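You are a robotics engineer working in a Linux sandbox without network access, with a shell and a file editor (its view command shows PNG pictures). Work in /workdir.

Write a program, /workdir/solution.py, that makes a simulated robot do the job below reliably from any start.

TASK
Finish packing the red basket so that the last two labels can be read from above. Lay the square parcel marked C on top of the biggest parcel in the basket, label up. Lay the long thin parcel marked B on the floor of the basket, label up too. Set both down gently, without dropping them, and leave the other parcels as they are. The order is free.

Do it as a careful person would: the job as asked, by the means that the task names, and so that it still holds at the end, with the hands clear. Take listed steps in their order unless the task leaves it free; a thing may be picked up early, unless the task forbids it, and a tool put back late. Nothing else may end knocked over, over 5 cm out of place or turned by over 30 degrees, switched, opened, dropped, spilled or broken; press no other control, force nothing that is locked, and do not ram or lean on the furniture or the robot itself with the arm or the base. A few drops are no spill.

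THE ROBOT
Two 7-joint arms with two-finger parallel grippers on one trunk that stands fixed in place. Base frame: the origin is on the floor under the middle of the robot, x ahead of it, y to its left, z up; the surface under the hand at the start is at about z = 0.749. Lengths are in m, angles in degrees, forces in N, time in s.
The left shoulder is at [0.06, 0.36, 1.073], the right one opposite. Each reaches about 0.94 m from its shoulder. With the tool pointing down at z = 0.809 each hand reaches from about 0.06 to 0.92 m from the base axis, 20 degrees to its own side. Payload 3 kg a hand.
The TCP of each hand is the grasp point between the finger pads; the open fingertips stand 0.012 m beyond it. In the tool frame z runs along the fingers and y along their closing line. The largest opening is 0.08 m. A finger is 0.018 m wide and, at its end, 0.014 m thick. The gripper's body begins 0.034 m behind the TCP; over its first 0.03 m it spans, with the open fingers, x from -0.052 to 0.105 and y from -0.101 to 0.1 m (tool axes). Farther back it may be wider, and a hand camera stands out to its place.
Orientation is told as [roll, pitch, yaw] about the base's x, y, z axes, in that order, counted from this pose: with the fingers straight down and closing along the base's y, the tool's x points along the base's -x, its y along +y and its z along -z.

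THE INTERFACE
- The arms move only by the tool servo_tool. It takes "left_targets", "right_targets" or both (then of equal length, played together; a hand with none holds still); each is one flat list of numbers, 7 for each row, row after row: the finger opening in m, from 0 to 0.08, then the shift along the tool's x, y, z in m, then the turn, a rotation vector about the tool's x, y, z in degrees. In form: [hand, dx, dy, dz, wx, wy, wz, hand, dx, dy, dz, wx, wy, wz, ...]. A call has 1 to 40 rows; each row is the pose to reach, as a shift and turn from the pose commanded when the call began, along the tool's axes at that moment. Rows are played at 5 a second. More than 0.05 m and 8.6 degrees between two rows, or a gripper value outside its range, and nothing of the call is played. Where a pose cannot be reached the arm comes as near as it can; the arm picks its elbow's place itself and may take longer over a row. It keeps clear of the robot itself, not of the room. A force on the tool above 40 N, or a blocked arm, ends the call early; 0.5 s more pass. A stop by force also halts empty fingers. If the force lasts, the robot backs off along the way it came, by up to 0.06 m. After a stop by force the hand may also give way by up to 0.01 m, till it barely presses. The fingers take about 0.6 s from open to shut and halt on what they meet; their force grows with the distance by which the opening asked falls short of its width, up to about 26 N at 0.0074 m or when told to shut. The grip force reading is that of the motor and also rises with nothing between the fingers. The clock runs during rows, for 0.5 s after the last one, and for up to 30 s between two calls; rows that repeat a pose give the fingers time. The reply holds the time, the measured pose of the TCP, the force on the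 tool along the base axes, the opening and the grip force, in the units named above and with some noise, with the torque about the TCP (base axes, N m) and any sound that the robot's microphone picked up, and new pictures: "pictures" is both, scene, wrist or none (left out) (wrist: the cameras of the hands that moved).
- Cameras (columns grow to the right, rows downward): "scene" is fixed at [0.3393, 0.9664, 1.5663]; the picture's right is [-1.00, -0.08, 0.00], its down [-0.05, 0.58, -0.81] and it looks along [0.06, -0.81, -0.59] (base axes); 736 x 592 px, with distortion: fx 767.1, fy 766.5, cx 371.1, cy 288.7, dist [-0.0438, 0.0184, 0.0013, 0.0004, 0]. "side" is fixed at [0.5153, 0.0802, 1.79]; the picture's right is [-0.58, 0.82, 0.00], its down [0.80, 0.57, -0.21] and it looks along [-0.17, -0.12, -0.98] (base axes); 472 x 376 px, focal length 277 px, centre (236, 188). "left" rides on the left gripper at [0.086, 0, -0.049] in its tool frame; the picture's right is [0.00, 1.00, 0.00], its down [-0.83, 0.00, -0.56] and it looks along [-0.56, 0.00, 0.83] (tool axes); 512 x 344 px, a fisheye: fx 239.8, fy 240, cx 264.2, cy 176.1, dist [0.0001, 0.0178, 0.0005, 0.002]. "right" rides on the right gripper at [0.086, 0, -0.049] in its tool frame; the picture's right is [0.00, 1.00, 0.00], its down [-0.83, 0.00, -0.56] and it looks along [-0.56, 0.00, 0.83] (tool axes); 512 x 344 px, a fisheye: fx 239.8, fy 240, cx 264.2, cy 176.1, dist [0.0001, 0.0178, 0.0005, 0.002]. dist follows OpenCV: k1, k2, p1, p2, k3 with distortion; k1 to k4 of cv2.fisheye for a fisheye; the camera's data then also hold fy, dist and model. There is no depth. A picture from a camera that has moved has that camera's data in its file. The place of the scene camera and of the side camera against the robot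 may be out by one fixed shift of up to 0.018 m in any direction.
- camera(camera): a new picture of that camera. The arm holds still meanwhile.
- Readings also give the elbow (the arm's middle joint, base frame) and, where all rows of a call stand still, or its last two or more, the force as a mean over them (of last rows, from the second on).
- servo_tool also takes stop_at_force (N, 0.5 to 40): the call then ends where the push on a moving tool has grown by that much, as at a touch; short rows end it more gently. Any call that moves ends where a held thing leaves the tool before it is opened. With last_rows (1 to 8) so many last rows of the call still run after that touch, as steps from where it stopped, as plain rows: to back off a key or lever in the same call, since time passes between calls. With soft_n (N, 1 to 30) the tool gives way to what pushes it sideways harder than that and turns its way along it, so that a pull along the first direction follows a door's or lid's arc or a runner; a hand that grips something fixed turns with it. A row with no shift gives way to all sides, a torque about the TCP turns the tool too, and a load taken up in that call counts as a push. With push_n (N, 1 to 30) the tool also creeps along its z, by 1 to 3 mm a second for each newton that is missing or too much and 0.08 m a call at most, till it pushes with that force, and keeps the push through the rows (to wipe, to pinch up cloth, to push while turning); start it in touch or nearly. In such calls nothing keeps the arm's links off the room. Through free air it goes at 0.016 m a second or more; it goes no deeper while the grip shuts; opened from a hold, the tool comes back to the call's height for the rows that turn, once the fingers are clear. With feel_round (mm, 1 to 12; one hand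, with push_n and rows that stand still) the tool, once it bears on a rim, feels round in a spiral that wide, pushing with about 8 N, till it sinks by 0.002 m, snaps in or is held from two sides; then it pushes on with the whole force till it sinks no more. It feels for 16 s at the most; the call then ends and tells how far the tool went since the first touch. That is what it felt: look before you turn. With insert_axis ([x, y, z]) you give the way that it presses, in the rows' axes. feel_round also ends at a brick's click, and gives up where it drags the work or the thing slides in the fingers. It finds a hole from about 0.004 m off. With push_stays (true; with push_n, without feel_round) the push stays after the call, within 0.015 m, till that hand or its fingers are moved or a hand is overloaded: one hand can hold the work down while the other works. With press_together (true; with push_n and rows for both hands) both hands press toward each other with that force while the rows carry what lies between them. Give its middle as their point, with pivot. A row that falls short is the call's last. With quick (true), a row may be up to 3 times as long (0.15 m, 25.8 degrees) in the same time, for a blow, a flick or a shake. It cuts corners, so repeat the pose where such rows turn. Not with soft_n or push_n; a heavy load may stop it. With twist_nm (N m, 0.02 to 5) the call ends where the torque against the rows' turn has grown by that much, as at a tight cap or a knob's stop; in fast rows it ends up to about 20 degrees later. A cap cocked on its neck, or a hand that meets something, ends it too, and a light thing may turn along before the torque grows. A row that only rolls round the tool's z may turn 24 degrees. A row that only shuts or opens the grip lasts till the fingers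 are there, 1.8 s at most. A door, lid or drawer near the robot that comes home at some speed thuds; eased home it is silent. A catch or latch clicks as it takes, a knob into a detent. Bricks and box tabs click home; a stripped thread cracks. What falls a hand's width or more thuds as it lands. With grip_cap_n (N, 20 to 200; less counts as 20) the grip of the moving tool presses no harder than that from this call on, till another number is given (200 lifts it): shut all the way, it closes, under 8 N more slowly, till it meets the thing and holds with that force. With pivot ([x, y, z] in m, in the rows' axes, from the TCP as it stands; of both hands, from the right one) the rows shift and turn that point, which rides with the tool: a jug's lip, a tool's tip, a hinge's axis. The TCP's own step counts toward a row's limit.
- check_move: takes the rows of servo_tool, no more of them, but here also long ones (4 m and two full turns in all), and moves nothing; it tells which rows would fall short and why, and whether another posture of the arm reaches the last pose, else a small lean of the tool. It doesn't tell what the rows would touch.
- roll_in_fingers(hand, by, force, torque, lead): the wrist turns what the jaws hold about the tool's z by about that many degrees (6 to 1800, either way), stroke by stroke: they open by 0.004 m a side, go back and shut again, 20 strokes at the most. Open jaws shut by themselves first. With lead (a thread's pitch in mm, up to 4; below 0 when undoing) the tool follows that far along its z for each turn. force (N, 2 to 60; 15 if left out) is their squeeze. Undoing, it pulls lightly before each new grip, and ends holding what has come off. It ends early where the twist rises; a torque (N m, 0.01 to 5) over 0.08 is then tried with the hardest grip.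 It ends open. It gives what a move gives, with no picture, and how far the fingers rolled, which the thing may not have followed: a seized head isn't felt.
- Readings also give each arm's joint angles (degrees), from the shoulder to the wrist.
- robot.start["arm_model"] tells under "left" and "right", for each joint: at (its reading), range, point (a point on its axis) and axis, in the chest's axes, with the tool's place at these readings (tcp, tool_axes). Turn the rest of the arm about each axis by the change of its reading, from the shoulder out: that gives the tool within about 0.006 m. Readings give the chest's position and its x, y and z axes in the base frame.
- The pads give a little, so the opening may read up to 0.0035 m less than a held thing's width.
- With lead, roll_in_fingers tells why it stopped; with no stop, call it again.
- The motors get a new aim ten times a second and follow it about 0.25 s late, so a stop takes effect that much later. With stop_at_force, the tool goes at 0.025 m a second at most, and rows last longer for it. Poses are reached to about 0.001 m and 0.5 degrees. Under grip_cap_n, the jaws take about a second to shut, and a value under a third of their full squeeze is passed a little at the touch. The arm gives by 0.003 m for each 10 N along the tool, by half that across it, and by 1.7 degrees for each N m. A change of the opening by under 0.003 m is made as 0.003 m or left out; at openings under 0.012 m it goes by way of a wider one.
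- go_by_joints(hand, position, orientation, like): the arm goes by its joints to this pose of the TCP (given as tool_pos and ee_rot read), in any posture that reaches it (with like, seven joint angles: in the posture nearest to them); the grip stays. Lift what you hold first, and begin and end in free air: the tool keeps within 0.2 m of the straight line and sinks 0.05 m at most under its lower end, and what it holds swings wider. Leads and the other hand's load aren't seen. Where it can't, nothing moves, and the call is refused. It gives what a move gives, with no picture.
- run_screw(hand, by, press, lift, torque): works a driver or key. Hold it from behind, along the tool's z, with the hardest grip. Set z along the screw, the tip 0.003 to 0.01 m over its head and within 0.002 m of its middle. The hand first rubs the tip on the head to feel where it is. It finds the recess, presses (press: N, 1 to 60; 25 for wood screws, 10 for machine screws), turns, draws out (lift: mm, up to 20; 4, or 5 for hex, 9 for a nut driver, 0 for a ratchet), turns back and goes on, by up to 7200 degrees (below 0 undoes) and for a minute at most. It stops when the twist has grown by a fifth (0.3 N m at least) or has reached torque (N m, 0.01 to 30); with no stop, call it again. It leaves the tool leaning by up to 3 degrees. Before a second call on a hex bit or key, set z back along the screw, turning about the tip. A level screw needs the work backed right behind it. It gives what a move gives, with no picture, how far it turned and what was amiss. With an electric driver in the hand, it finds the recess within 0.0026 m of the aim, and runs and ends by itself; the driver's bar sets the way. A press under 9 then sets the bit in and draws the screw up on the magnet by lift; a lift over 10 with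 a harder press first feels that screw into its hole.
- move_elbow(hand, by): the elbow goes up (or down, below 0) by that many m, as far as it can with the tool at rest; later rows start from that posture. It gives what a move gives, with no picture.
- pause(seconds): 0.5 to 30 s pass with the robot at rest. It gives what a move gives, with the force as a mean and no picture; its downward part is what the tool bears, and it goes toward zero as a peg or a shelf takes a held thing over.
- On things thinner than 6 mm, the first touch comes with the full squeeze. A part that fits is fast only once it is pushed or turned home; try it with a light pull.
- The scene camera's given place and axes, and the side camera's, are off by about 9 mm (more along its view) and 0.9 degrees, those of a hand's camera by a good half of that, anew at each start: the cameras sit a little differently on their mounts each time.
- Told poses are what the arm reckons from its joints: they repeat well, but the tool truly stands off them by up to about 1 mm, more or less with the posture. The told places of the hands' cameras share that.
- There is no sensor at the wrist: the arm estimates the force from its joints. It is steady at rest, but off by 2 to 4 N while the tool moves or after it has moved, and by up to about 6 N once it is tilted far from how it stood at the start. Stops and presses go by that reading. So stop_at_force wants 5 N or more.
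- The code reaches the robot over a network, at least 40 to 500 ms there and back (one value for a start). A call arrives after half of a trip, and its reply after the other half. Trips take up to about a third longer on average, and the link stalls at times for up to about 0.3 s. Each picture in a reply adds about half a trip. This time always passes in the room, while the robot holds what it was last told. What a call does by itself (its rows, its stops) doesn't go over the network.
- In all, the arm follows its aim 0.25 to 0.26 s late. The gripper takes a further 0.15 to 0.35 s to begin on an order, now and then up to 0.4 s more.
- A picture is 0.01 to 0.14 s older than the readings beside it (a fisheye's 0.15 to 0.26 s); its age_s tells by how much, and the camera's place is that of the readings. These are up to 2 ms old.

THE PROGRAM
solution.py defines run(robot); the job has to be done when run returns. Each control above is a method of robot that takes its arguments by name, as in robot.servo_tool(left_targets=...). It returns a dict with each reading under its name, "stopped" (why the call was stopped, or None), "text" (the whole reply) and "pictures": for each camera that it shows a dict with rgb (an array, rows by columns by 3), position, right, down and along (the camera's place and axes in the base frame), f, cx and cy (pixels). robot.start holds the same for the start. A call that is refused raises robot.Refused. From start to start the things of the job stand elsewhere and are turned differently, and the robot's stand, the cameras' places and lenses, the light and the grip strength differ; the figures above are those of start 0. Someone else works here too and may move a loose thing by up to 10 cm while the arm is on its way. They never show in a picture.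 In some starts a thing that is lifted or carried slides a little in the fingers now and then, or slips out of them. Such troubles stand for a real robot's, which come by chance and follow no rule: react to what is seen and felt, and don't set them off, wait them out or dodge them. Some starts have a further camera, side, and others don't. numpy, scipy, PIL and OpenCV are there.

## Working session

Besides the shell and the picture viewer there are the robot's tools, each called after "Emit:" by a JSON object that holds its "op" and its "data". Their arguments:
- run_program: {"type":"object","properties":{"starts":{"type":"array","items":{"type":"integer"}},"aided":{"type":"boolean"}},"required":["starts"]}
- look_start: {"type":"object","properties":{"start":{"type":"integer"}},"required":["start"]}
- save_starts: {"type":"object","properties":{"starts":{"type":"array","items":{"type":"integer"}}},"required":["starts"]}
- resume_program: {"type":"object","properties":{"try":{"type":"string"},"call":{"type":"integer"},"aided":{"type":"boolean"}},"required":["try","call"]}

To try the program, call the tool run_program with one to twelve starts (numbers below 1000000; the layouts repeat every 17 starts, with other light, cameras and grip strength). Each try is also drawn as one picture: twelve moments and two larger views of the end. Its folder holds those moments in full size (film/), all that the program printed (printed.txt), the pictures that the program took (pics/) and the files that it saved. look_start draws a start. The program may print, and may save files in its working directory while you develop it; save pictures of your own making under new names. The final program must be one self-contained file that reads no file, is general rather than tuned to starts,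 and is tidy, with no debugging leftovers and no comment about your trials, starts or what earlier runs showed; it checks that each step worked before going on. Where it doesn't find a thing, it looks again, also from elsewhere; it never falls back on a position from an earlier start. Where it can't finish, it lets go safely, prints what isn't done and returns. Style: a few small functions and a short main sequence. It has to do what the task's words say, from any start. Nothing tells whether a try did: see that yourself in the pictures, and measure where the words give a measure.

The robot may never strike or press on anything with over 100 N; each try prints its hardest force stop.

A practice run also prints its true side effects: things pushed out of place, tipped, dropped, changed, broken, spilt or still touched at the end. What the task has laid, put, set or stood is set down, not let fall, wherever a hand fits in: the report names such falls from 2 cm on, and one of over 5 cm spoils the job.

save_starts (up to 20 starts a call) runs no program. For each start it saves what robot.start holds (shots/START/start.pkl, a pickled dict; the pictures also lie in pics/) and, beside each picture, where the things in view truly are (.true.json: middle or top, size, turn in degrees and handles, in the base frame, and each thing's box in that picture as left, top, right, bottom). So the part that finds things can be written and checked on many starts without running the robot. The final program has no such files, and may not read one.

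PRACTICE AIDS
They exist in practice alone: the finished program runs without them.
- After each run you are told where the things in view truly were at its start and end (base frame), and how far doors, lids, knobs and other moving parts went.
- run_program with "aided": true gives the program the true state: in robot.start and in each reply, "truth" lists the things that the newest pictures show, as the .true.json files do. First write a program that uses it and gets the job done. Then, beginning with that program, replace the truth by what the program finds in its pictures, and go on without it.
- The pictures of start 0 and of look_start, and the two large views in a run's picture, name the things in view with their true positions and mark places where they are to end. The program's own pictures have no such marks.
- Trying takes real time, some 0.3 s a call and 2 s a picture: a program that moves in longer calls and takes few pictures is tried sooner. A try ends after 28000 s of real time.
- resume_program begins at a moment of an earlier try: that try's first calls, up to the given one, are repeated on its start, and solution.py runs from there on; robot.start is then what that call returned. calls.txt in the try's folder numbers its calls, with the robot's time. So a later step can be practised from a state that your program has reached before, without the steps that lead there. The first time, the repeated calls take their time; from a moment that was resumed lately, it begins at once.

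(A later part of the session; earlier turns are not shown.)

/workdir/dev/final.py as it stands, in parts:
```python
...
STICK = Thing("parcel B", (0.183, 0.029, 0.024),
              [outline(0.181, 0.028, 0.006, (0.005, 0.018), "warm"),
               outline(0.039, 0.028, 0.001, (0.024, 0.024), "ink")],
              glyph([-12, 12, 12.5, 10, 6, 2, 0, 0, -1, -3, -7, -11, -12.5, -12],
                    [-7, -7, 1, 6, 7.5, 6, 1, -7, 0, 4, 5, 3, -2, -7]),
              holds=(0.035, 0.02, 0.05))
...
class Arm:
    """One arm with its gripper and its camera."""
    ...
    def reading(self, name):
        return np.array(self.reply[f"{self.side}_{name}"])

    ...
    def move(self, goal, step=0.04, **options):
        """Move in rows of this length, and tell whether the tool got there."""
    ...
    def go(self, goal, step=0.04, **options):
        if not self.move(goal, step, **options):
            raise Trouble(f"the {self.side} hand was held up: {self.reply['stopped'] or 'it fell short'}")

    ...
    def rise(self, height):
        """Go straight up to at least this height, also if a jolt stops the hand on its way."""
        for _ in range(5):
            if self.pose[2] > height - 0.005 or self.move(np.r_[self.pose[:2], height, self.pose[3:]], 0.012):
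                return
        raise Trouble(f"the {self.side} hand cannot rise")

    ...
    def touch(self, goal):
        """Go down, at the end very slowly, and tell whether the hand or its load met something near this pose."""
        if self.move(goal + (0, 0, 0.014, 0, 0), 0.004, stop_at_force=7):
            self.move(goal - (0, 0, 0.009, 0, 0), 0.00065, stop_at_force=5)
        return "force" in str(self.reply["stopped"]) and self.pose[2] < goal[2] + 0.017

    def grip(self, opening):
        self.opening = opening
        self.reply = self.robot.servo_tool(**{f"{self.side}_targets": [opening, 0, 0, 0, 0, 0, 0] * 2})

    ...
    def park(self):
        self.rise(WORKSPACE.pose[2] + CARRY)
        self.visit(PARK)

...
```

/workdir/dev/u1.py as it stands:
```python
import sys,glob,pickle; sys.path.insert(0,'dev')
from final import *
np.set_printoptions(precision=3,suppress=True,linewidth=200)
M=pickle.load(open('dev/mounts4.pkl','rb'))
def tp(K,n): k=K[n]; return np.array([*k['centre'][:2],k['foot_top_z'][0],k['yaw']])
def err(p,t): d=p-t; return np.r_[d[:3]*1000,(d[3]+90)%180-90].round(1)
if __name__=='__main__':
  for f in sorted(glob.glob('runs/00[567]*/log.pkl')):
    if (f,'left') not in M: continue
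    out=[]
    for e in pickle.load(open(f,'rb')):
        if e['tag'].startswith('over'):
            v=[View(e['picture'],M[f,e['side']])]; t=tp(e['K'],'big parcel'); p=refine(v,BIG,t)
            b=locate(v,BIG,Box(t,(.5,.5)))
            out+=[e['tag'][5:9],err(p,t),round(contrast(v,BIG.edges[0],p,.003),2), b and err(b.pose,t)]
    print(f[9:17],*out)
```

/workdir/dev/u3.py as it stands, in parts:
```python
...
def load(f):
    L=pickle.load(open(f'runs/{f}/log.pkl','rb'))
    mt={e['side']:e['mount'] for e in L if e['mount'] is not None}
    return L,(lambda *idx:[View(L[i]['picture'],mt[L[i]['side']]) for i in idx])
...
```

```bash
cd /workdir/dev && sed -n 361,800p final.py
```

```text
    if gaps.min() < 0.012 < gaps.max():
        return []
    opening = min(parcel.size[1] + 0.02, 0.08)
    grasps = [Grasp(along, 0.018, 0, lean, opening) for along in parcel.holds for lean in GRIP_LEANS]
    return approaches(arms, grasps, parcel, pose, scene)


def best_pose(score, middle, extent):
    """The pose with the highest score round a middle one, on ever finer grids."""
    step = np.r_[np.divide(extent, 7), 0, 10]
    poses = middle + list(itertools.product(range(-7, 8), range(-7, 8), [0], range(-18, 18))) * step
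    around = list(itertools.product((-1, 0, 1), (-1, 0, 1), [0], (-1, 0, 1)))
    for _ in range(6):
        scores = np.concatenate([score(part) for part in np.array_split(poses, 20)])
        best, step = poses[np.argsort(-scores)[:25]], step / 2
        poses = np.unique((best[:, None] + around * step).reshape(-1, 4).round(5), axis=0)
    return best[0]


def find_spot(arm, grasp, parcel, scene):
    """Where a parcel held like this is best laid down, and the room left there, less a part for lying off centre."""
    points = np.vstack([hand_points(grasp._replace(opening=parcel.size[1] + RELEASE)), parcel_points(parcel)])
    if parcel is STICK:
        middle, extent, pull, boxes = scene.basket.pose[:3] + (0, 0, FLOOR), (0.09, 0.09), 0, obstacles(scene, parcel)
    else:
        middle, extent, pull, boxes = scene.big.pose[:3] + (0, 0, BIG.size[2]), (0.02, 0.02), 0.3, scene.clutter

    def score(poses):
        off = np.linalg.norm(poses[..., :3] - middle, axis=-1)
        askew = np.sin(2 * np.radians(poses[..., 3] - scene.big.pose[3])) ** 2
        return np.minimum(leeway(arm, grasp, points, poses, scene.basket, boxes), 0.013) - pull * (off + askew / 200)

    spot = best_pose(score, np.r_[middle, -75 * arm.sign], extent)
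    return spot, score(spot)


def plan_transfer(arms, parcel, scene):
    """The way to grip a parcel and the spot to lay it on, or None if there is no room."""
    best, most = None, MARGIN
    for count, way in enumerate(grips(arms, parcel, scene.parcels[parcel.name].pose, scene)):
        spot, room = find_spot(way.arm, way.grasp, parcel, scene)
        if room > most:
            best, most = (way, spot), room
        if most > 2.5 * MARGIN or (best and count >= 8):
            break
    return best


def plan_slide(arms, parcel, scene):
    """The way to press on a parcel and the shift after which it is easy to grip, near the basket; or None."""
    pose, boxes, plans = scene.parcels[parcel.name].pose, obstacles(scene, parcel), []
    presses = [Grasp(along * parcel.size[0], parcel.size[2] + 0.013, turn, lean, 0.08)
               for along in (0, 0.2, -0.2) for turn in range(0, 180, 15) for lean in PRESS_LEANS]
    ways = approaches(arms, presses, parcel, pose, scene)

    def is_free(way, shift):
        hand, path = hand_points(way.grasp), way.pose + np.linspace(shift / 4, shift, 4)
        return (leeway(way.arm, way.grasp, hand, path, scene.basket, boxes).min() > MARGIN
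                and leeway(way.arm, way.grasp, parcel_points(parcel), path[-1], scene.basket, boxes) > 4 * MARGIN)

    for length, heading in itertools.product((0.04, 0.06, 0.09, 0.12), range(0, 360, 20)):
        shift = np.r_[turned([length, 0, 0], heading), 0]
        before, after = gap(np.array([pose, pose + shift])[:, :3], scene.basket)
        if after < max(before - length / 2, 0.15):
            grip = next((way for way in grips(arms, parcel, pose + shift, scene) if way.spare > 3 * MARGIN), None)
            if press := grip and next((way for way in ways if is_free(way, shift)), None):
                plans.append((press.cost + grip.cost + length / 0.02, press, shift))
    return min(plans, key=lambda plan: plan[0])[1:] if plans else None


# Moving

class Arm:
    """One arm with its gripper and its camera."""

    def __init__(self, robot, side):
        self.robot, self.side, self.sign, self.reply = robot, side, 1 if side == "left" else -1, robot.start
        self.shoulder = np.add(robot.start["chest position"], robot.start["arm_model"][side]["point"][0])
        self.pose = np.r_[self.reading("tool_pos"), self.reading("ee_rot")[[2, 1]]]
        self.opening, self.mount, self.failed_leans = 0.08, None, []

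    def reading(self, name):
        return np.array(self.reply[f"{self.side}_{name}"])

    def axes(self):
        return Rotation.from_euler("xyz", self.reading("ee_rot"), degrees=True).as_matrix() @ DOWN

    def reach(self, tcp, yaw, lean):
        """How far, in m, these tool poses lie within the arm's easy reach and clear of the other, parked hand."""
        wrist = (tcp + turned([0.207 * np.sin(np.radians(lean)), 0, 0], yaw)) @ (1, 1j, 0)
        radius, parked = wrist - self.shoulder @ (1, 1j, 0), complex(PARK[0], -self.sign * PARK[1])
        twist = self.sign * (yaw - np.angle(radius, deg=True)) + 45
        return np.min([abs(radius) - 0.31, 0.795 - abs(radius), (160 - abs(twist)) / 500, abs(wrist - parked) - 0.25], 0)

    def arc(self, goal, step):
        """Poses from here to a goal, swinging round the shoulder."""
        ends = np.array([self.pose, goal])
        radii = (ends[:, :2] - self.shoulder[:2]) @ (1, 1j)
        length = np.hypot(abs(radii).max() * abs(np.log(radii[1] / radii[0])), goal[2] - self.pose[2])
        count = int(max(length / step, np.linalg.norm(goal[3:] - self.pose[3:]) / 7)) + 2
        poses, radii = np.linspace(*ends, count), np.exp(np.linspace(*np.log(radii), count))
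        poses[:, :2] = np.c_[radii.real, radii.imag] + self.shoulder[:2]
        return poses[1:]

    def move(self, goal, step=0.04, **options):
        """Move in rows of this length, and tell whether the tool got there."""
        poses = self.arc(goal, step)
        for part in np.array_split(poses, len(poses) // 40 + 1):
            rows = [[self.opening, *(pose[:3] - self.reading("tool_pos")) @ self.axes(),
                     *Rotation.from_matrix(self.axes().T @ tool_axes(*pose[3:])).as_rotvec(degrees=True)]
                    for pose in [*part, part[-1]]]
            self.reply = self.robot.servo_tool(**{f"{self.side}_targets": np.ravel(rows).tolist()}, **options)
            position, (_, lean, yaw) = self.reading("tool_pos"), self.reading("ee_rot")
            errors = (yaw - part[:, 3] + 180) % 360 - 180
            self.pose = np.r_[position, (part[:, 3] + errors)[abs(errors).argmin()], lean]
            if self.reply["stopped"] or np.linalg.norm(position - part[-1, :3]) > 0.005:
                return False
        return True

    def go(self, goal, step=0.04, **options):
        if not self.move(goal, step, **options):
            raise Trouble(f"the {self.side} hand was held up: {self.reply['stopped'] or 'it fell short'}")

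    def over(self, goal):
        return np.r_[goal[:2], self.pose[2], goal[3:]]

    def rise(self, height):
        """Go straight up to at least this height, also if a jolt stops the hand on its way."""
        for _ in range(5):
            if self.pose[2] > height - 0.005 or self.move(np.r_[self.pose[:2], height, self.pose[3:]], 0.012):
                return
        raise Trouble(f"the {self.side} hand cannot rise")

    def descend(self, goal):
        self.go(goal, 0.004, stop_at_force=7)

    def touch(self, goal):
        """Go down, at the end very slowly, and tell whether the hand or its load met something near this pose."""
        if self.move(goal + (0, 0, 0.014, 0, 0), 0.004, stop_at_force=7):
            self.move(goal - (0, 0, 0.009, 0, 0), 0.00065, stop_at_force=5)
        return "force" in str(self.reply["stopped"]) and self.pose[2] < goal[2] + 0.017

    def grip(self, opening):
        self.opening = opening
        self.reply = self.robot.servo_tool(**{f"{self.side}_targets": [opening, 0, 0, 0, 0, 0, 0] * 2})

    def holds(self, parcel):
        return self.opening == 0 and self.reading("grip_width") > min(parcel.size) / 2

    def visit(self, lookout):
        self.go(np.multiply(lookout, (1, self.sign, 1, self.sign, 1)))

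    def park(self):
        self.rise(WORKSPACE.pose[2] + CARRY)
        self.visit(PARK)

    def picture(self):
        return self.robot.camera(camera=self.side)["pictures"][self.side]

    def look(self):
        return View(self.picture(), self.mount)


# The job

def survey(arm):
    """Views of the table from all of an arm's lookouts. The first survey also calibrates its camera."""
    pictures = []
    for lookout in LOOKOUTS:
        arm.visit(lookout)
        pictures.append(arm.picture())
    if arm.mount is None:
        arm.mount = calibrate(pictures, arm.pose[:3] + PADS @ arm.axes().T)
    return [View(picture, arm.mount) for picture in pictures]


def look_into(arm, basket):
    """A view of the basket from above."""
    eye, yaw, lean = basket.pose[:3] + (0.01, 0.03 * arm.sign, 0.39), -170 * arm.sign, 25
    arm.move(np.r_[eye - tool_axes(yaw, lean) @ CAMERA, yaw, lean])
    view = arm.look()
    arm.park()
    return view


def observe(arms, basket=None):
    """Find everything afresh, starting over the basket if it is known; else, or failing that, from all lookouts."""
    thorough, big, parcels = basket is None, None, {}
    views = [view for arm in arms for view in (survey(arm) if thorough else [arm.look()])]
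    if basket := basket or locate(views, BASKET, WORKSPACE, True):
        overhead = [look_into(arm, basket) for arm in arms]
        basket = locate(overhead, BASKET, WORKSPACE, True)
    if basket:
        big = locate(overhead, BIG, level_in(basket, 0))
        parcels = {parcel.name: box for parcel in PARCELS if (box := find_parcel(views, overhead, parcel, basket))}
    if not thorough and not (big and len(parcels) == len(PARCELS)):
        return observe(arms)
    if not big:
        raise Trouble(f"{(BIG if basket else BASKET).name} is not to be seen")
    return Scene(basket, big, find_clutter(overhead, basket, [big, *parcels.values()]), parcels)


def close_in(way, parcel, scene):
    """Bring the hand down over a parcel, and return the parcel's pose as seen from there."""
    arm, grasp, pose = way[:3]
    arm.go(tool_pose(pose, grasp, max(0.1, scene.basket.pose[2] + CARRY - pose[2] - grasp.height)))
    arm.grip(grasp.opening)
    for height in (0.11, 0.075):
        arm.descend(tool_pose(pose, grasp._replace(height=height)))
        views = [arm.look()]
        before, pose = pose, refine(views, parcel, pose)
        if not shows(views, parcel, pose) or np.linalg.norm((pose - before)[:2]) > 0.008:
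            raise Trouble(f"{parcel.name} is no longer where it was seen")
    return pose


def pick(arm, grasp, parcel, pose, scene):
    """Grip a parcel from just above it and lift it higher than the rim."""
    arm.descend(tool_pose(pose, grasp, 0.035))
    arm.go(tool_pose(pose, grasp), 0.002, stop_at_force=7)
    arm.grip(0)
    if abs(arm.reading("grip_width") - parcel.size[1]) > 0.004:
        arm.grip(grasp.opening)
        raise Trouble(f"{parcel.name} was not squarely between the fingers")
    arm.rise(scene.basket.pose[2] + CARRY)
    if not arm.holds(parcel):
        raise Trouble(f"{parcel.name} slipped out of the fingers")


def grasp_as_seen(arm, grasp, parcel, spot, view):
    """The grasp corrected for how far the parcel has slid in the fingers."""
    expected = np.r_[spot[:2], arm.pose[2] - grasp.height, spot[3]]
    seen = refine([view], parcel, expected, True)
    if not shows([view], parcel, seen):
        raise Trouble(f"{parcel.name} has shifted too far in the fingers")
    along, _, height = turned(arm.pose[:3] - seen[:3], -spot[3])
    return grasp._replace(along=along, height=height)


def deliver(arms, arm, grasp, parcel, spot, scene):
    """Carry the held parcel over its spot, see that all is still as planned, and lower it till it rests."""
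    arm.go(arm.over(tool_pose(spot, grasp)), 0.03)
    views = {each: each.look() for each in arms}
    basket = locate(list(views.values()), BASKET, Box(scene.basket.pose, (0.7, 0.7)))
    if basket and np.linalg.norm((basket.pose - scene.basket.pose)[:2]) > 0.025:
        raise Trouble("the basket has moved")
    if parcel is STICK:
        grasp = grasp_as_seen(arm, grasp, parcel, spot, views[arm])
        arm.go(arm.over(tool_pose(spot, grasp)), 0.004)
    if not (arm.holds(parcel) and arm.touch(tool_pose(spot, grasp))):
        raise Trouble(f"{parcel.name} did not come to rest in its place")


def transfer(arms, parcel, scene, way, spot):
    """Take a parcel to its spot and let go of it; if that goes wrong while it is held, lay it back."""
    arm, grasp, pose = way.arm, way.grasp, close_in(way, parcel, scene)
    try:
        pick(arm, grasp, parcel, pose, scene)
        deliver(arms, arm, grasp, parcel, spot, scene)
    except (Trouble, arm.robot.Refused):
        if arm.holds(parcel):
            arm.rise(scene.basket.pose[2] + CARRY)
            arm.move(arm.over(tool_pose(pose, grasp)), 0.03)
            arm.touch(tool_pose(pose, grasp))
        raise
    finally:
        arm.grip(arm.opening or min(parcel.size[1] + RELEASE, 0.08))


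def slide(parcel, scene, way, shift):
    """Shift a parcel along its support, with the shut fingertips resting on its top."""
    arm, pose = way.arm, close_in(way, parcel, scene)
    arm.grip(0)
    if not arm.touch(tool_pose(pose, way.grasp)):
        raise Trouble(f"the fingers did not land on {parcel.name}")
    arm.go(arm.pose + np.r_[shift, 0], 0.004, push_n=5)


def advance(arms, parcel, scene):
    """Pack a parcel, or first slide it to where it can be gripped; then take the hands clear."""
    try:
        if plan := plan_transfer(arms, parcel, scene):
            transfer(arms, parcel, scene, *plan)
        elif plan := plan_slide(arms, parcel, scene):
            slide(parcel, scene, *plan)
        else:
            print(f"Looking again, as no hand gets at {parcel.name}.")
    except Trouble as trouble:
        print(f"Looking again, as {trouble}.")
        plan[0].arm.failed_leans.append(plan[0].grasp.lean)
    for arm in arms:
        arm.park()
        arm.grip(0.08)


def is_packed(parcel, scene):
    """Whether a parcel lies label up where it belongs: B free on the floor, C well within the big parcel's top."""
    if parcel.name not in scene.parcels:
        return False
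    pose = scene.parcels[parcel.name].pose
    if parcel is STICK:
        support, height, limits, others = scene.basket, FLOOR, (0.15, 0.11, 0.002), obstacles(scene, parcel)
    else:
        support, height, limits, others = scene.big, BIG.size[2], (0.055, 0.03, 0.002), []
    offset = turned(pose[:3] - support.pose[:3], -support.pose[3]) - (0, 0, height)
    points = placed(parcel_points(parcel), pose)
    return (abs(offset) < limits).all() and all(gap(points, box).min() > -0.003 for box in others)


def run(robot):
    arms, unpacked, tried, scene = [Arm(robot, "left"), Arm(robot, "right")], PARCELS, [], None
    try:
        for arm in arms:
            arm.park()
        while True:
            scene = observe(arms, scene and scene.basket)
            unpacked = [parcel for parcel in PARCELS if not is_packed(parcel, scene)]
            due = [parcel for parcel in unpacked if parcel.name in scene.parcels and tried.count(parcel.name) < TRIES]
            if not due:
                break
            tried.append(due[0].name)
            advance(arms, due[0], scene)
    except (Trouble, robot.Refused) as trouble:
        print(f"Giving up, as {trouble}.")
    for parcel in unpacked:
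        print(f"Not done: {parcel.name} was not seen lying label up in its place.")
```

```bash
cd /workdir/dev && cat hooks.py ed.py show.py; cat u7.py; ls /workdir /workdir/runs 2>/dev/null | head -80
```

```text
import pickle as _pk, time as _t
_LOG = []; _NOTES = []
def _note(*a):
    _NOTES.append(' '.join(str(np.round(x, 4).tolist()) if isinstance(x, (np.ndarray, float, np.floating)) else str(x) for x in a))
def _wrap(name, show):
    f = globals()[name]
    def g(*a, **k):
        t = _t.time(); r = f(*a, **k); _note(name, '%.1fs' % (_t.time() - t), *show(r, *a)); return r
    globals()[name] = g
_wrap('calibrate', lambda r, *a: (r[:3] * 1000, np.degrees(r[3:])))
_wrap('locate', lambda r, v, th, area, *a: (th.name, len(v), area.pose[2], r.pose, np.array([contrast(v, e, r.pose, .003) for e in th.edges]), th.letter is not None and float(legibility(v, th, r.pose))) if r else (th.name, len(v), area.pose[2], None))
_wrap('find_clutter', lambda r, *a: [np.r_[b.pose, b.size[:2]] for b in r])
_wrap('find_spot', lambda r, arm, g, *a: (arm.side, np.array(g), *r))
_wrap('close_in', lambda r, w, p, sc: (w.arm.side, np.array(w.grasp), w.pose, r, w.spare))
_wrap('plan_slide', lambda r, *a: (r[0].arm.side, np.array(r[0].grasp), r[0].spare, r[1]) if r else (None,))
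_wrap('grasp_as_seen', lambda r, *a: (np.array(r),))
_move, _pic, _grip, _run = Arm.move, Arm.picture, Arm.grip, run
def _m(self, goal, *a, **k):
    ok = _move(self, goal, *a, **k)
    if not ok: _note('  move', self.side, self.reply['time_s'], goal, self.pose, str(self.reply['stopped'])[:110], self.reading('wrist_force'), self.reading('grip_width'), self.reading('joint angles'))
    return ok
def _p(self):
    p = _pic(self); _LOG.append(dict(side=self.side, picture=p, pose=self.pose.copy(), mount=self.mount, tag=str(self.reply['time_s']))); return p
def _g(self, o):
    _grip(self, o); _note('  grip', self.side, self.reply['time_s'], o, self.reading('grip_width'), self.reading('finger_force'), self.reading('tool_pos'))
Arm.move, Arm.picture, Arm.grip = _m, _p, _g
def run(robot):
    try: _run(robot)
    finally:
        open('notes.txt', 'w').write('\n'.join(_NOTES) + '\n'); _pk.dump(_LOG, open('log.pkl', 'wb'))
s=open('/workdir/dev/final.py').read()
def rep(a,b):
    global s
    assert s.count(a)==1,(s.count(a),a)
    s=s.replace(a,b)
def between(a,b,new):
    global s
    i=s.index(a); j=s.index(b,i) if b else len(s)
    s=s[:i]+new+s[j:]
def save():
    open('/workdir/dev/final.py','w').write(s); open('/workdir/solution.py','w').write(s+open('/workdir/dev/hooks.py').read())
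import pickle,sys,numpy as np,cv2
# usage: show.py ncols run:idx,idx ...
ims=[]
for a in sys.argv[2:]:
    f,idx=a.split(':'); L=pickle.load(open(f'runs/{f}/log.pkl','rb'))
    for i in idx.split(','):
        e=L[int(i)]; im=e['picture']['rgb'][...,::-1].copy(); cv2.putText(im,f[9:]+' '+e['side']+' #'+i+' '+e['tag'],(5,20),0,0.6,(0,255,255),1); ims.append(im)
n=int(sys.argv[1])
while len(ims)%n: ims.append(0*ims[0])
cv2.imwrite('/tmp/m.png',np.vstack([np.hstack(ims[i:i+n]) for i in range(0,len(ims),n)]))
import sys,pickle,time; sys.path.insert(0,'/workdir/dev')
from final import *
np.set_printoptions(precision=3,suppress=True,linewidth=200)
class R: start=pickle.load(open('/workdir/shots/0/start.pkl','rb'))
arms=[Arm(R,'left'),Arm(R,'right')]
def scene_at(b):
    rel=lambda x,y,yaw: np.r_[placed([x,y,.004],b),b[3]+yaw]
    return Scene(Box(b,BASKET.size),Box(rel(-.053,.060,0),BIG.size),[Box(rel(.125,.024,90),(.073,.034,.024)),Box(rel(.104,.112,0),(.105,.027,.024))],{})
if __name__=='__main__':
  rng=np.random.default_rng(int(sys.argv[1])); n=[0,0,0]; t0=time.time()
  while time.time()-t0<float(sys.argv[2]):
    b=np.array([rng.uniform(.63,.72),rng.uniform(-.05,.22),.75,rng.uniform(-98,-85)]); sc=scene_at(b)
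    th=PARCELS[rng.integers(2)]
    p=np.array([rng.uniform(.26,.72),rng.uniform(-.58,.1) if th is STICK else rng.uniform(-.12,.56),.75,rng.uniform(-90,90)])
    if gap(placed(parcel_points(th),p),Box(b,(.336,.258,.12))).min()<0: continue
    sc.parcels[th.name]=Box(p,th.size)
    if grips(arms,th,p,sc): n[0]+=1; continue
    t=time.time(); pl=plan_slide(arms,th,sc); n[1 if pl else 2]+=1
    if not pl or n[1]<14: print(th.name,p,'basket',b[[0,1,3]],'gap %.3f'%gap(p[:3],sc.basket),'%.1fs'%(time.time()-t),pl and (pl[0].arm.side,np.array(pl[0].grasp),round(pl[0].spare,3),pl[1]))
  print(n)
/workdir:
dev
lst.py
pics
runs
shots
solution.py
start0

/workdir/runs:
002_start0
003_start0
003_start13
003_start5
003_start6
004_start17
005_start102
005_start103
005_start104
005_start105
005_start106
005_start107
005_start108
005_start109
005_start110
005_start111
005_start112
005_start113
006_start108
006_start113
006_start125
006_start126
006_start129
006_start130
006_start131
006_start132
006_start133
006_start134
006_start136
006_start137
007_start110
007_start113
007_start129
007_start136
007_start5
007_start6
008_start13
008_start16
008_start3
009_start0
009_start13
009_start16
009_start3
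010_start204
010_start205
010_start206
010_start207
010_start208
010_start209
010_start210
010_start211
010_start212
010_start213
010_start217
010_start220
011_start214
011_start215
011_start216
011_start218
011_start219
011_start223
011_start224
011_start226
011_start227
011_start230
011_start234
011_start237
012_start218
013_start0
013_start1
```

```bash
cd /workdir && ls runs | tail -30; for s in 251 268; do echo == $s; cat runs/015_start$s/printed.txt; cut -c1-260 runs/015_start$s/notes.txt | grep -v "None$" | head -70; done
```

```text
011_start237
012_start218
013_start0
013_start1
013_start14
013_start8
014_start214
014_start215
014_start216
014_start218
014_start219
014_start223
014_start224
014_start226
014_start227
014_start230
014_start234
014_start237
015_start215
015_start227
015_start234
015_start241
015_start244
015_start248
015_start249
015_start250
015_start251
015_start254
015_start258
015_start268
== 251
Looking again, as the right hand was held up: it fell short.
Looking again, as the right hand was held up: it fell short.
Not done: parcel B was not seen lying label up in its place.
calibrate 5.6s [5.7364, 2.4556, -0.7137] [0.4089, 0.6924, 0.0406]
calibrate 4.9s [-5.2287, 4.3222, -6.2738] [-0.1704, -0.3238, -0.782]
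locate 0.4s the basket 16 0.75 [0.6558, 0.0463, 0.7529, 83.5367] [0.5495] False
locate 1.2s the basket 2 0.75 [0.6565, 0.0463, 0.7536, 83.4831] [0.7359] False
locate 0.8s the biggest parcel 2 0.7576 [0.7231, 0.0939, 0.7576, 83.3317] [0.7248] False
locate 27.6s parcel B 18 0.7536 [0.5235, -0.1937, 0.7536, -15.3486] [0.3769, 0.749] 0.9493
locate 22.2s parcel C 18 0.7536 [0.3386, 0.0992, 0.7536, 5.0389] [0.6484, 0.8936] 0.9376
find_clutter 0.3s [0.755, -0.0691, 0.7536, 83.4831, 0.104, 0.027] [0.6668, -0.0793, 0.7536, 81.935, 0.0335, 0.0725]
plan_slide 7.7s right [0.0, 0.037, 120.0, 50.0, 0.08] 0.0212 [-0.0104, -0.0591, 0.0, 0.0]
  grip right 110.9 0.08 0.0799 0.0 [0.5242, -0.1948, 0.9436]
close_in 17.7s right [0.0, 0.037, 120.0, 50.0, 0.08] [0.5235, -0.1937, 0.7536, -195.3486] [0.5245, -0.1937, 0.7536, -196.1798] 0.0212
  grip right 121.3 0 0.0 33.0 [0.5236, -0.1931, 0.8282]
  move right 129.1 [0.5245, -0.1937, 0.7816, -76.1798, 50.0] [0.5247, -0.1934, 0.7931, -76.0, 50.3] stopped in row 25 (right hand): the force on the tool changed by as much as was asked; the commanded pose now  [0.0, -0.2, 0.0] 0.0 [9.3, 29.8, -3.0, 127.1, 66.
  move right 133.2 [0.5143, -0.2525, 0.7931, -76.0, 50.3] [0.5095, -0.2334, 0.7765, -76.1, 50.3] None [-0.8, -1.0, 1.4] 0.0 [6.5, 30.7, -4.7, 129.1, 65.5, 59.0, 22.8]
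  grip left 135.4 0.08 0.0799 0.1 [0.3796, 0.4396, 1.1205]
  grip right 145.1 0.08 0.0799 0.1 [0.3791, -0.4385, 1.12]
locate 0.6s the basket 2 0.75 [0.6568, 0.0465, 0.7537, 83.4197] [0.7364] False
locate 0.4s the biggest parcel 2 0.7577 [0.7236, 0.094, 0.7577, 83.2924] [0.7299] False
locate 9.2s parcel C 4 0.7537 [0.3396, 0.0998, 0.7537, 5.6062] [0.5937, 0.7935] 0.8985
locate 0.5s the basket 16 0.75 [0.6557, 0.0463, 0.7529, 83.5545] [0.5562] False
locate 0.2s the basket 2 0.75 [0.6565, 0.0463, 0.7535, 83.5128] [0.7409] False
locate 0.2s the biggest parcel 2 0.7575 [0.7233, 0.0938, 0.7575, 83.3605] [0.7181] False
locate 19.7s parcel B 18 0.7535 [0.5276, -0.1765, 0.7535, -15.8213] [0.318, 0.684] 0.9457
locate 9.5s parcel C 18 0.7535 [0.3389, 0.0992, 0.7535, 5.4754] [0.6282, 0.8984] 0.9265
find_clutter 0.1s [0.7551, -0.0691, 0.7535, 83.5127, 0.104, 0.027] [0.6668, -0.0792, 0.7535, 81.7229, 0.0336, 0.0723]
plan_slide 2.7s right [0.0, 0.037, 105.0, 50.0, 0.08] 0.0161 [-0.045, -0.0779, 0.0, 0.0]
  grip right 281.6 0.08 0.0799 0.1 [0.5279, -0.1761, 0.9432]
close_in 17.9s right [0.0, 0.037, 105.0, 50.0, 0.08] [0.5276, -0.1765, 0.7535, -195.8213] [0.529, -0.1767, 0.7535, -195.9198] 0.0161
  grip right 292.2 0 0.0 32.0 [0.5288, -0.1765, 0.8283]
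  move right 299.3 [0.529, -0.1767, 0.7815, -90.9198, 50.0] [0.5292, -0.1767, 0.7931, -91.2, 50.2] stopped in row 21 (right hand): the force on the tool changed by as much as was asked; the commanded pose now  [-1.1, -0.1, 2.6] 0.0 [20.1, 28.0, -10.4, 131.4, 8
  move right 305.2 [0.4842, -0.2546, 0.7931, -91.2, 50.2] [0.4872, -0.2206, 0.7693, -90.6, 50.3] None [5.9, 2.8, 11.8] 0.0 [16.8, 28.0, -11.7, 137.7, 87.2, 55.1, 18.3]
  grip left 307.4 0.08 0.0799 0.0 [0.3793, 0.4401, 1.1196]
  grip right 317.7 0.08 0.0799 0.0 [0.3816, -0.4408, 1.1198]
locate 0.4s the basket 2 0.75 [0.657, 0.0468, 0.7536, 83.4696] [0.7387] False
locate 0.1s the biggest parcel 2 0.7576 [0.7235, 0.0941, 0.7576, 83.2089] [0.717] False
locate 1.7s parcel C 4 0.7536 [0.3392, 0.1001, 0.7536, 5.3655] [0.5967, 0.7911] 0.9084
locate 0.5s the basket 16 0.75 [0.6557, 0.0465, 0.7529, 83.5196] [0.5514] False
locate 0.5s the basket 2 0.75 [0.6565, 0.0468, 0.754, 83.5898] [0.7392] False
locate 0.4s the biggest parcel 2 0.758 [0.7231, 0.0942, 0.758, 83.0231] [0.7167] False
locate 7.4s parcel B 18 0.754 [0.5286, -0.1593, 0.754, -16.4842] [0.3361, 0.7523] 0.9509
locate 3.8s parcel C 18 0.754 [0.3394, 0.0994, 0.754, 5.558] [0.6285, 0.8992] 0.9379
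find_clutter 0.0s [0.7552, -0.0684, 0.754, 83.5898, 0.104, 0.027] [0.6669, -0.0796, 0.754, 83.5898, 0.034, 0.072]
plan_slide 1.2s right [-0.0366, 0.037, 105.0, 50.0, 0.08] 0.0072 [-0.09, 0.0, 0.0, 0.0]
  grip right 450.4 0.08 0.0799 0.0 [0.5641, -0.1698, 0.9441]
close_in 15.7s right [-0.0366, 0.037, 105.0, 50.0, 0.08] [0.5286, -0.1593, 0.754, -196.4842] [0.5298, -0.1596, 0.754, -196.8265] 0.0072
  grip right 460.6 0 0.0 33.2 [0.5645, -0.1701, 0.8286]
  move right 468.1 [0.5648, -0.1702, 0.782, -91.8265, 50.0] [0.5653, -0.1697, 0.793, -91.5, 50.1] stopped in row 23 (right hand): the force on the tool changed by as much as was asked; the commanded pose now  [0.7, 1.1, 1.0] 0.0 [26.4, 32.2, -17.0, 125.2, 87.2
  grip left 476.2 0.08 0.0799 0.0 [0.3797, 0.4403, 1.1203]
  grip right 485.9 0.08 0.0799 0.1 [0.3798, -0.4399, 1.12]
locate 0.3s the basket 2 0.75 [0.6568, 0.0464, 0.7538, 83.4073] [0.7395] False
locate 0.2s the biggest parcel 2 0.7578 [0.7235, 0.094, 0.7578, 83.2225] [0.7186] False
locate 1.7s parcel C 4 0.7538 [0.3395, 0.0997, 0.7538, 4.9815] [0.5981, 0.7963] 0.9008
locate 0.5s the basket 16 0.75 [0.656, 0.0462, 0.7533, 83.5626] [0.5487] False
locate 0.4s the basket 2 0.75 [0.6565, 0.0465, 0.7536, 83.4639] [0.7323] False
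locate 0.1s the biggest parcel 2 0.7576 [0.7229, 0.094, 0.7576, 83.0943] [0.723] False
locate 8.8s parcel B 18 0.7536 [0.5017, -0.1588, 0.7536, -16.1019] [0.4013, 0.7389] 0.9384
locate 3.7s parcel C 18 0.7536 [0.3389, 0.0995, 0.7536, 5.475] [0.6319, 0.9015] 0.9374
find_clutter 0.0s [0.7555, -0.069, 0.7536, 83.4639, 0.104, 0.026] [0.6667, -0.079, 0.7536, 83.4639, 0.034, 0.072]
plan_slide 1.1s right [-0.0366, 0.037, 105.0, 50.0, 0.08] 0.009 [-0.06, 0.0, 0.0, 0.0]
  grip right 619.6 0.08 0.0799 0.1 [0.537, -0.1689, 0.9449]
close_in 16.8s right [-0.0366, 0.037, 105.0, 50.0, 0.08] [0.5017, -0.1588, 0.7536, -196.1019] [0.5026, -0.1592, 0.7536, -197.0086] 0.009
  grip right 630.0 0 0.0 22.2 [0.5371, -0.1703, 0.8287]
  move right 637.2 [0.5376, -0.1699, 0.7816, -92.0086, 50.0] [0.5382, -0.1697, 0.793, -91.9, 50.1] stopped in row 21 (right hand): the force on the tool changed by as much as was asked; the commanded pose now  [1.2, 0.4, 2.0] 0.0 [33.4, 30.7, -23.3, 130.0, 90.
  grip left 643.6 0.08 0.0799 0.1 [0.3808, 0.4402, 1.1197]
  grip right 653.5 0.08 0.0799 0.0 [0.3816, -0.4404, 1.1196]
locate 0.2s the basket 2 0.75 [0.6568, 0.0467, 0.7535, 83.4985] [0.7369] False
locate 0.1s the biggest parcel 2 0.7575 [0.7233, 0.094, 0.7575, 83.3054] [0.7247] False
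locate 1.8s parcel C 4 0.7535 [0.3388, 0.0996, 0.7535, 5.2415] [0.5824, 0.7926] 0.9025
locate 0.5s the basket 16 0.75 [0.6559, 0.0464, 0.753, 83.4875] [0.5558] False
locate 0.2s the basket 2 0.75 [0.6567, 0.047, 0.7541, 83.4746] [0.7445] False
== 268
Looking again, as the right hand was held up: it fell short.
Looking again, as the right hand was held up: it fell short.
Not done: parcel B was not seen lying label up in its place.
calibrate 4.3s [0.5817, 2.3929, 5.7256] [-0.433, -0.2686, -0.5902]
calibrate 4.1s [-3.2871, 4.7387, -3.1161] [-0.0829, 0.1818, 0.048]
locate 2.1s the basket 16 0.75 [0.6559, 0.0461, 0.7443, 83.5175] [0.5562] False
locate 1.0s the basket 2 0.75 [0.6564, 0.0462, 0.7455, 83.4918] [0.7178] False
locate 0.6s the biggest parcel 2 0.7495 [0.7226, 0.0938, 0.7495, 82.9681] [0.6743] False
locate 36.0s parcel B 18 0.7455 [0.5236, -0.1941, 0.7455, -15.8416] [0.3756, 0.7374] 0.9308
locate 18.8s parcel C 18 0.7455 [0.3395, 0.0987, 0.7455, 5.9775] [0.6047, 0.9034] 0.9176
find_clutter 0.2s [0.7549, -0.0697, 0.7455, 83.4918, 0.105, 0.027] [0.6668, -0.0793, 0.7455, 83.4919, 0.034, 0.072]
plan_slide 4.4s right [0.0, 0.037, 120.0, 50.0, 0.08] 0.0218 [-0.0104, -0.0591, 0.0, 0.0]
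  grip right 103.1 0.08 0.08 0.1 [0.523, -0.1937, 0.9354]
close_in 19.0s right [0.0, 0.037, 120.0, 50.0, 0.08] [0.5236, -0.1941, 0.7455, -195.8416] [0.524, -0.1946, 0.7455, -196.2119] 0.0218
  grip right 112.9 0 0.0 17.5 [0.5239, -0.1946, 0.8203]
  move right 119.9 [0.524, -0.1946, 0.7735, -76.2119, 50.0] [0.5243, -0.1947, 0.7848, -76.3, 50.3] stopped in row 22 (right hand): the force on the tool changed by as much as was asked; the commanded pose now  [1.7, -1.0, 0.7] 0.0 [10.7, 30.9, -4.4, 126.9, 68.
  move right 123.9 [0.5139, -0.2538, 0.7848, -76.3, 50.3] [0.5095, -0.2342, 0.7683, -76.2, 50.1] None [-1.6, -1.5, -0.8] 0.0 [7.9, 32.1, -6.2, 128.4, 66.6, 59.2, 21.9]
  grip left 125.8 0.08 0.08 0.1 [0.3805, 0.4401, 1.1203]
  grip right 135.0 0.08 0.0798 0.2 [0.3795, -0.4397, 1.1195]
locate 1.0s the basket 2 0.75 [0.6566, 0.0463, 0.7456, 83.613] [0.7214] False
locate 0.6s the biggest parcel 2 0.7496 [0.7233, 0.0943, 0.7496, 83.3812] [0.6778] False
locate 5.5s parcel C 4 0.7456 [0.34, 0.0986, 0.7456, 4.9581] [0.5683, 0.7835] 0.8703
locate 0.5s the basket 16 0.75 [0.6561, 0.0459, 0.7444, 83.5836] [0.555] False
locate 0.7s the basket 2 0.75 [0.6566, 0.0464, 0.7452, 83.4482] [0.7143] False
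locate 0.5s the biggest parcel 2 0.7492 [0.7235, 0.094, 0.7492, 83.1878] [0.677] False
locate 20.2s parcel B 18 0.7452 [0.5271, -0.1804, 0.7452, -16.2837] [0.322, 0.7314] 0.9392
locate 7.3s parcel C 18 0.7452 [0.3391, 0.099, 0.7452, 5.5905] [0.5963, 0.8982] 0.9219
find_clutter 0.0s [0.7555, -0.0696, 0.7452, 83.4482, 0.105, 0.026] [0.6668, -0.0796, 0.7452, 82.2028, 0.0341, 0.0724]
plan_slide 1.3s right [0.0, 0.037, 105.0, 50.0, 0.08] 0.0184 [-0.045, -0.0779, 0.0, 0.0]
  grip right 263.0 0.08 0.0798 0.0 [0.527, -0.1809, 0.935]
close_in 17.6s right [0.0, 0.037, 105.0, 50.0, 0.08] [0.5271, -0.1804, 0.7452, -196.2837] [0.5275, -0.1813, 0.7452, -196.0285] 0.0184
  grip right 272.6 0 0.0 17.2 [0.5275, -0.1808, 0.8201]
  move right 279.4 [0.5275, -0.1813, 0.7732, -91.0285, 50.0] [0.5278, -0.1817, 0.7848, -90.8, 50.0] stopped in row 22 (right hand): the force on the tool changed by as much as was asked; the commanded pose now  [0.3, 0.2, -0.1] 0.0 [20.8, 29.2, -11.5, 131.4, 8
  move right 285.2 [0.4828, -0.2596, 0.7848, -90.8, 50.0] [0.4857, -0.2252, 0.7605, -90.4, 50.3] None [4.7, 1.7, 8.8] 0.0 [17.2, 29.6, -12.8, 137.0, 87.0, 56.1, 17.4]
  grip left 287.1 0.08 0.08 0.2 [0.3801, 0.4395, 1.1202]
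  grip right 296.8 0.08 0.08 0.0 [0.3814, -0.44, 1.1202]
locate 0.3s the basket 2 0.75 [0.6564, 0.0466, 0.7452, 83.5521] [0.711] False
locate 0.3s the biggest parcel 2 0.7492 [0.723, 0.0942, 0.7492, 83.2634] [0.6932] False
locate 1.7s parcel C 4 0.7452 [0.3393, 0.0997, 0.7452, 5.9635] [0.5579, 0.7763] 0.8649
locate 0.5s the basket 16 0.75 [0.6561, 0.0462, 0.7443, 83.5722] [0.5518] False
locate 0.3s the basket 2 0.75 [0.6567, 0.0461, 0.7452, 83.5747] [0.7113] False
locate 0.2s the biggest parcel 2 0.7492 [0.723, 0.094, 0.7492, 83.0325] [0.6595] False
locate 9.9s parcel B 18 0.7452 [0.5283, -0.1624, 0.7452, -15.5201] [0.3311, 0.7594] 0.9371
locate 4.0s parcel C 18 0.7452 [0.3398, 0.0981, 0.7452, 5.4152] [0.589, 0.9004] 0.9367
find_clutter 0.0s [0.7555, -0.0692, 0.7452, 83.5746, 0.104, 0.027] [0.6671, -0.0795, 0.7452, 81.727, 0.0337, 0.0723]
plan_slide 1.1s right [-0.0366, 0.037, 105.0, 50.0, 0.08] 0.0081 [-0.09, 0.0, 0.0, 0.0]
  grip right 422.0 0.08 0.08 0.1 [0.5643, -0.1724, 0.936]
close_in 15.9s right [-0.0366, 0.037, 105.0, 50.0, 0.08] [0.5283, -0.1624, 0.7452, -195.5201] [0.5285, -0.1632, 0.7452, -196.6578] 0.0081
  grip right 431.7 0 0.0 17.0 [0.5636, -0.1734, 0.8203]
  move right 439.2 [0.5636, -0.1737, 0.7732, -91.6578, 50.0] [0.5641, -0.1733, 0.7848, -91.8, 50.0] stopped in row 24 (right hand): the force on the tool changed by as much as was asked; the commanded pose now  [-0.7, -2.6, -0.4] 0.0 [27.0, 33.5, -18.0, 124.9,
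  grip left 446.8 0.08 0.08 0.0 [0.3796, 0.4397, 1.1203]
  grip right 456.3 0.08 0.0798 0.0 [0.3795, -0.4394, 1.1209]
locate 0.3s the basket 2 0.75 [0.657, 0.0462, 0.7452, 83.5258] [0.7108] False
locate 0.2s the biggest parcel 2 0.7492 [0.7231, 0.0939, 0.7492, 83.3991] [0.6732] False
locate 2.2s parcel C 4 0.7452 [0.3397, 0.0991, 0.7452, 4.9864] [0.5612, 0.7851] 0.8739
locate 0.5s the basket 16 0.75 [0.656, 0.046, 0.7446, 83.5861] [0.5568] False
locate 0.2s the basket 2 0.75 [0.6565, 0.0465, 0.7452, 83.4669] [0.7183] False
locate 0.1s the biggest parcel 2 0.7492 [0.7233, 0.0943, 0.7492, 83.2161] [0.6894] False
locate 8.6s parcel B 18 0.7452 [0.4994, -0.1624, 0.7452, -15.5995] [0.3991, 0.6481] 0.9342
locate 3.6s parcel C 18 0.7452 [0.3396, 0.0981, 0.7452, 5.3923] [0.5848, 0.8987] 0.9065
find_clutter 0.0s [0.7555, -0.069, 0.7452, 83.4669, 0.104, 0.026] [0.6667, -0.0793, 0.7452, 81.677, 0.0341, 0.0723]
plan_slide 1.4s right [0.0, 0.037, 105.0, 50.0, 0.08] 0.0062 [-0.04, 0.0, 0.0, 0.0]
  grip right 579.7 0.08 0.0798 0.1 [0.4995, -0.1625, 0.9352]
close_in 16.2s right [0.0, 0.037, 105.0, 50.0, 0.08] [0.4994, -0.1624, 0.7452, -195.5995] [0.4991, -0.1633, 0.7452, -196.4094] 0.0062
  grip right 589.0 0 0.0 16.7 [0.499, -0.1635, 0.8195]
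  move right 596.0 [0.4991, -0.1633, 0.7732, -91.4094, 50.0] [0.4994, -0.1632, 0.7847, -91.8, 49.8] stopped in row 22 (right hand): the force on the tool changed by as much as was asked; the commanded pose now  [-0.3, -0.1, 0.1] 0.0 [36.7, 28.7, -24.0, 135.7, 
  grip left 600.8 0.08 0.08 0.0 [0.3795, 0.4404, 1.12]
  grip right 610.1 0.08 0.08 0.0 [0.3796, -0.4389, 1.1212]
locate 0.2s the basket 2 0.75 [0.6564, 0.0463, 0.7453, 83.5158] [0.7085] False
locate 0.1s the biggest parcel 2 0.7493 [0.723, 0.0937, 0.7493, 83.1957] [0.6742] False
locate 1.7s parcel C 4 0.7453 [0.3393, 0.0995, 0.7453, 5.1596] [0.5525, 0.7755] 0.8723
locate 0.5s the basket 16 0.75 [0.6559, 0.0459, 0.7449, 83.5414] [0.5472] False
locate 0.3s the basket 2 0.75 [0.6565, 0.0461, 0.7454, 83.4772] [0.7187] False
```

```bash
cd /workdir && ls runs/015_start251 runs/015_start251/film; cat dev/u3.py; grep -n "push_n" runs/015_start251/calls.txt | cut -c1-400 | head
```

```text
runs/015_start251:
calls.txt
film
film.png
log.pkl
notes.txt
pics
printed.txt
solution.py

runs/015_start251/film:
00_0s.png
01_37s.png
02_75s.png
03_133s.png
04_205s.png
05_316s.png
06_398s.png
07_563s.png
08_786s.png
09_971s.png
10_1140s.png
11_1271s.png
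import sys; sys.path.insert(0,'dev')
from u1 import *
def sc(v,th,p,b=.003): return np.array([contrast(v,th.edges[0],p,b),contrast(v,th.edges[-1],p,b),legibility(v,th,p) if th.letter is not None else 0]).round(2)
def load(f):
    L=pickle.load(open(f'runs/{f}/log.pkl','rb'))
    mt={e['side']:e['mount'] for e in L if e['mount'] is not None}
    return L,(lambda *idx:[View(L[i]['picture'],mt[L[i]['side']]) for i in idx])
if __name__=='__main__':
    L,V=load('009_start0'); v=V(64,65); p=np.array([0.749,0.141,0.8167,-5.6]); print(sc(v,SQUARE,p)); p=refine(v,SQUARE,p,True); print(p,sc(v,SQUARE,p),sc(v,SQUARE,p,.006))
    L,V=load('009_start16'); v=V(166,167); p=np.array([0.711,0.204,0.8185,2]); print(sc(v,SQUARE,p)); p=refine(v,SQUARE,p,True); print(p,sc(v,SQUARE,p),sc(v,SQUARE,p,.006))
    L,V=load('009_start13')
    for i in (18,19):
        v=V(i); p=refine(v,STICK,np.array([0.5235, -0.1939, 0.7535, -15.7389])); print(p,sc(v,STICK,p))
```

```bash
cd /workdir && ls shots/13 shots/13/pics dev; python -c "
import json
d=json.load(open('shots/13/pics/000_scene.true.json')); print(json.dumps(d)[:2500])"; cat runs/015_start251/calls.txt | sed -n 58,75p | cut -c1-300
```

```text
dev:
aided.py
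ba.py
base.py
e1.py
e2.py
e3.py
ed.py
final.py
final_v1.py
geo.py
hooks.py
mont.py
mounts.pkl
mounts2.pkl
mounts3.pkl
mounts4.pkl
place.py
show.py
t1.py
t2.py
t3.py
t4.py
t5.py
t6.py
u1.py
u2.py
u3.py
u4.py
u5.py
u6.py
u7.py
vis.py

shots/13:
pics
start.pkl

shots/13/pics:
000_left.json
000_left.png
000_left.true.json
000_right.json
000_right.png
000_right.true.json
000_scene.json
000_scene.png
000_scene.true.json
000_side.json
000_side.png
000_side.true.json
{"time_s": 0.0, "things": [{"name": "square parcel", "centre": [0.339, 0.099, 0.769], "size": [0.077, 0.073, 0.032], "yaw": -174.0, "tilt": 0, "foot_top_z": [0.753, 0.785], "box": [359, 406, 425, 463]}, {"name": "big parcel", "centre": [0.723, 0.093, 0.789], "size": [0.19, 0.126, 0.064], "yaw": -97.0, "tilt": 180, "foot_top_z": [0.757, 0.821], "box": [50, 316, 196, 435]}, {"name": "thin stick parcel", "centre": [0.524, -0.194, 0.765], "size": [0.183, 0.029, 0.024], "yaw": -16.0, "tilt": 0, "foot_top_z": [0.753, 0.777], "box": [276, 277, 373, 320]}, {"name": "red basket", "top": [0.657, 0.047, 0.757], "size": [0.32, 0.244], "yaw": -96.0}, {"name": "red basket", "centre": [0.657, 0.047, 0.813], "size": [0.394, 0.314, 0.12], "yaw": -96.0, "tilt": 0, "foot_top_z": [0.753, 0.873], "box": [-9, 238, 330, 480]}, {"name": "tiny parcel", "centre": [0.667, -0.081, 0.764], "size": [0.073, 0.033, 0.014], "yaw": -7.0, "tilt": 180, "foot_top_z": [0.757, 0.771], "box": [192, 311, 240, 334]}]}
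58 151.0 s servo_tool
59 151.2 s camera
60 156.7 s servo_tool
61 161.9 s servo_tool
62 162.2 s camera
63 167.6 s servo_tool
64 183.1 s servo_tool
65 183.3 s camera
66 186.0 s servo_tool
67 186.2 s camera
68 188.4 s servo_tool
69 188.6 s camera
70 194.0 s servo_tool
71 194.2 s camera
72 196.8 s servo_tool
73 197.0 s camera
74 200.8 s servo_tool
75 201.0 s camera
```

```bash
cd /workdir && cat > dev/exp_slide.py <<'E'

def truth_pose(robot, name):
    r = robot.camera(camera="scene")
    tr = r["truth"]; tr = tr["things"] if isinstance(tr, dict) and "things" in tr else tr
    for t in tr:
        if t["name"] == name and "centre" in t:
            return np.array([*t["centre"][:2], t["foot_top_z"][0], t["yaw"]]), t["tilt"]
    return None, None

def run(robot):
    np.set_printoptions(precision=4, suppress=True, linewidth=200)
    arms = [Arm(robot, "left"), Arm(robot, "right")]
    for a in arms: a.park()
    arm = arms[1]; name = "thin stick parcel"; parcel = STICK
    pose, _ = truth_pose(robot, name)
    arm.grip(0)
    # (tool yaw, lean, shift, depth)
    tests = [(-76, 50, (-0.01, -0.06), 0.002), (-76, 50, (-0.01, -0.06), 0.002), (-76, 40, (0, -0.05), 0.002), (-16, 40, (0, 0.05), 0.002),
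             (-16, 20, (0, -0.05), 0.002), (-16, 0, (0, 0.05), 0.003), (-16, 50, (0, -0.05), 0.002), (-16, -20, (0.0, 0.05), 0.002), (-76, 20, (0, -0.05), 0.002),
             (-76, 50, (0.05, 0), 0.002), (-76, 50, (-0.05, 0), 0.001), (-76, 30, (0.05, 0), 0.002)]
    for yaw, lean, shift, depth in tests:
        goal = np.r_[pose[:2], pose[2] + parcel.size[2] + 0.013, yaw, lean]
        try:
            arm.go(np.r_[goal[:2], 0.95, goal[3:]])
            arm.go(np.r_[goal[:2], goal[2] + 0.03, goal[3:]], 0.015)
            ok = arm.touch(goal); z0 = arm.pose[2]; f0 = arm.reading("wrist_force")
            start = arm.pose - (0, 0, depth, 0, 0)
            arm.move(start, 0.001); z1 = arm.pose[2]; f1 = arm.reading("wrist_force")
            ok2 = arm.move(arm.pose + np.r_[shift, 0, 0, 0], 0.004); z2 = arm.pose[2]; f2 = arm.reading("wrist_force"); st = arm.reply["stopped"]
            arm.rise(0.95)
        except Trouble as t:
            print("trouble", t); arm.rise(0.95); continue
        new, tilt = truth_pose(robot, name)
        if new is None:
            arm.park(); new, tilt = truth_pose(robot, name)
        print(yaw, lean, shift, depth, "touch", ok, "z", np.array([z0, z1, z2]) - pose[2] - 0.024, "f", f0, f1, f2, ok2, st, "moved", None if new is None else new - pose, tilt, flush=True)
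        if new is None: pose = pose + np.r_[shift, 0, 0]
        else: pose = new
E
cat dev/final.py dev/exp_slide.py > solution.py; python -c "import ast;ast.parse(open('/workdir/solution.py').read())"; grep -n "truth" dev/aided.py | head
```

```text
66:    for t in r.get('truth') or []:
```

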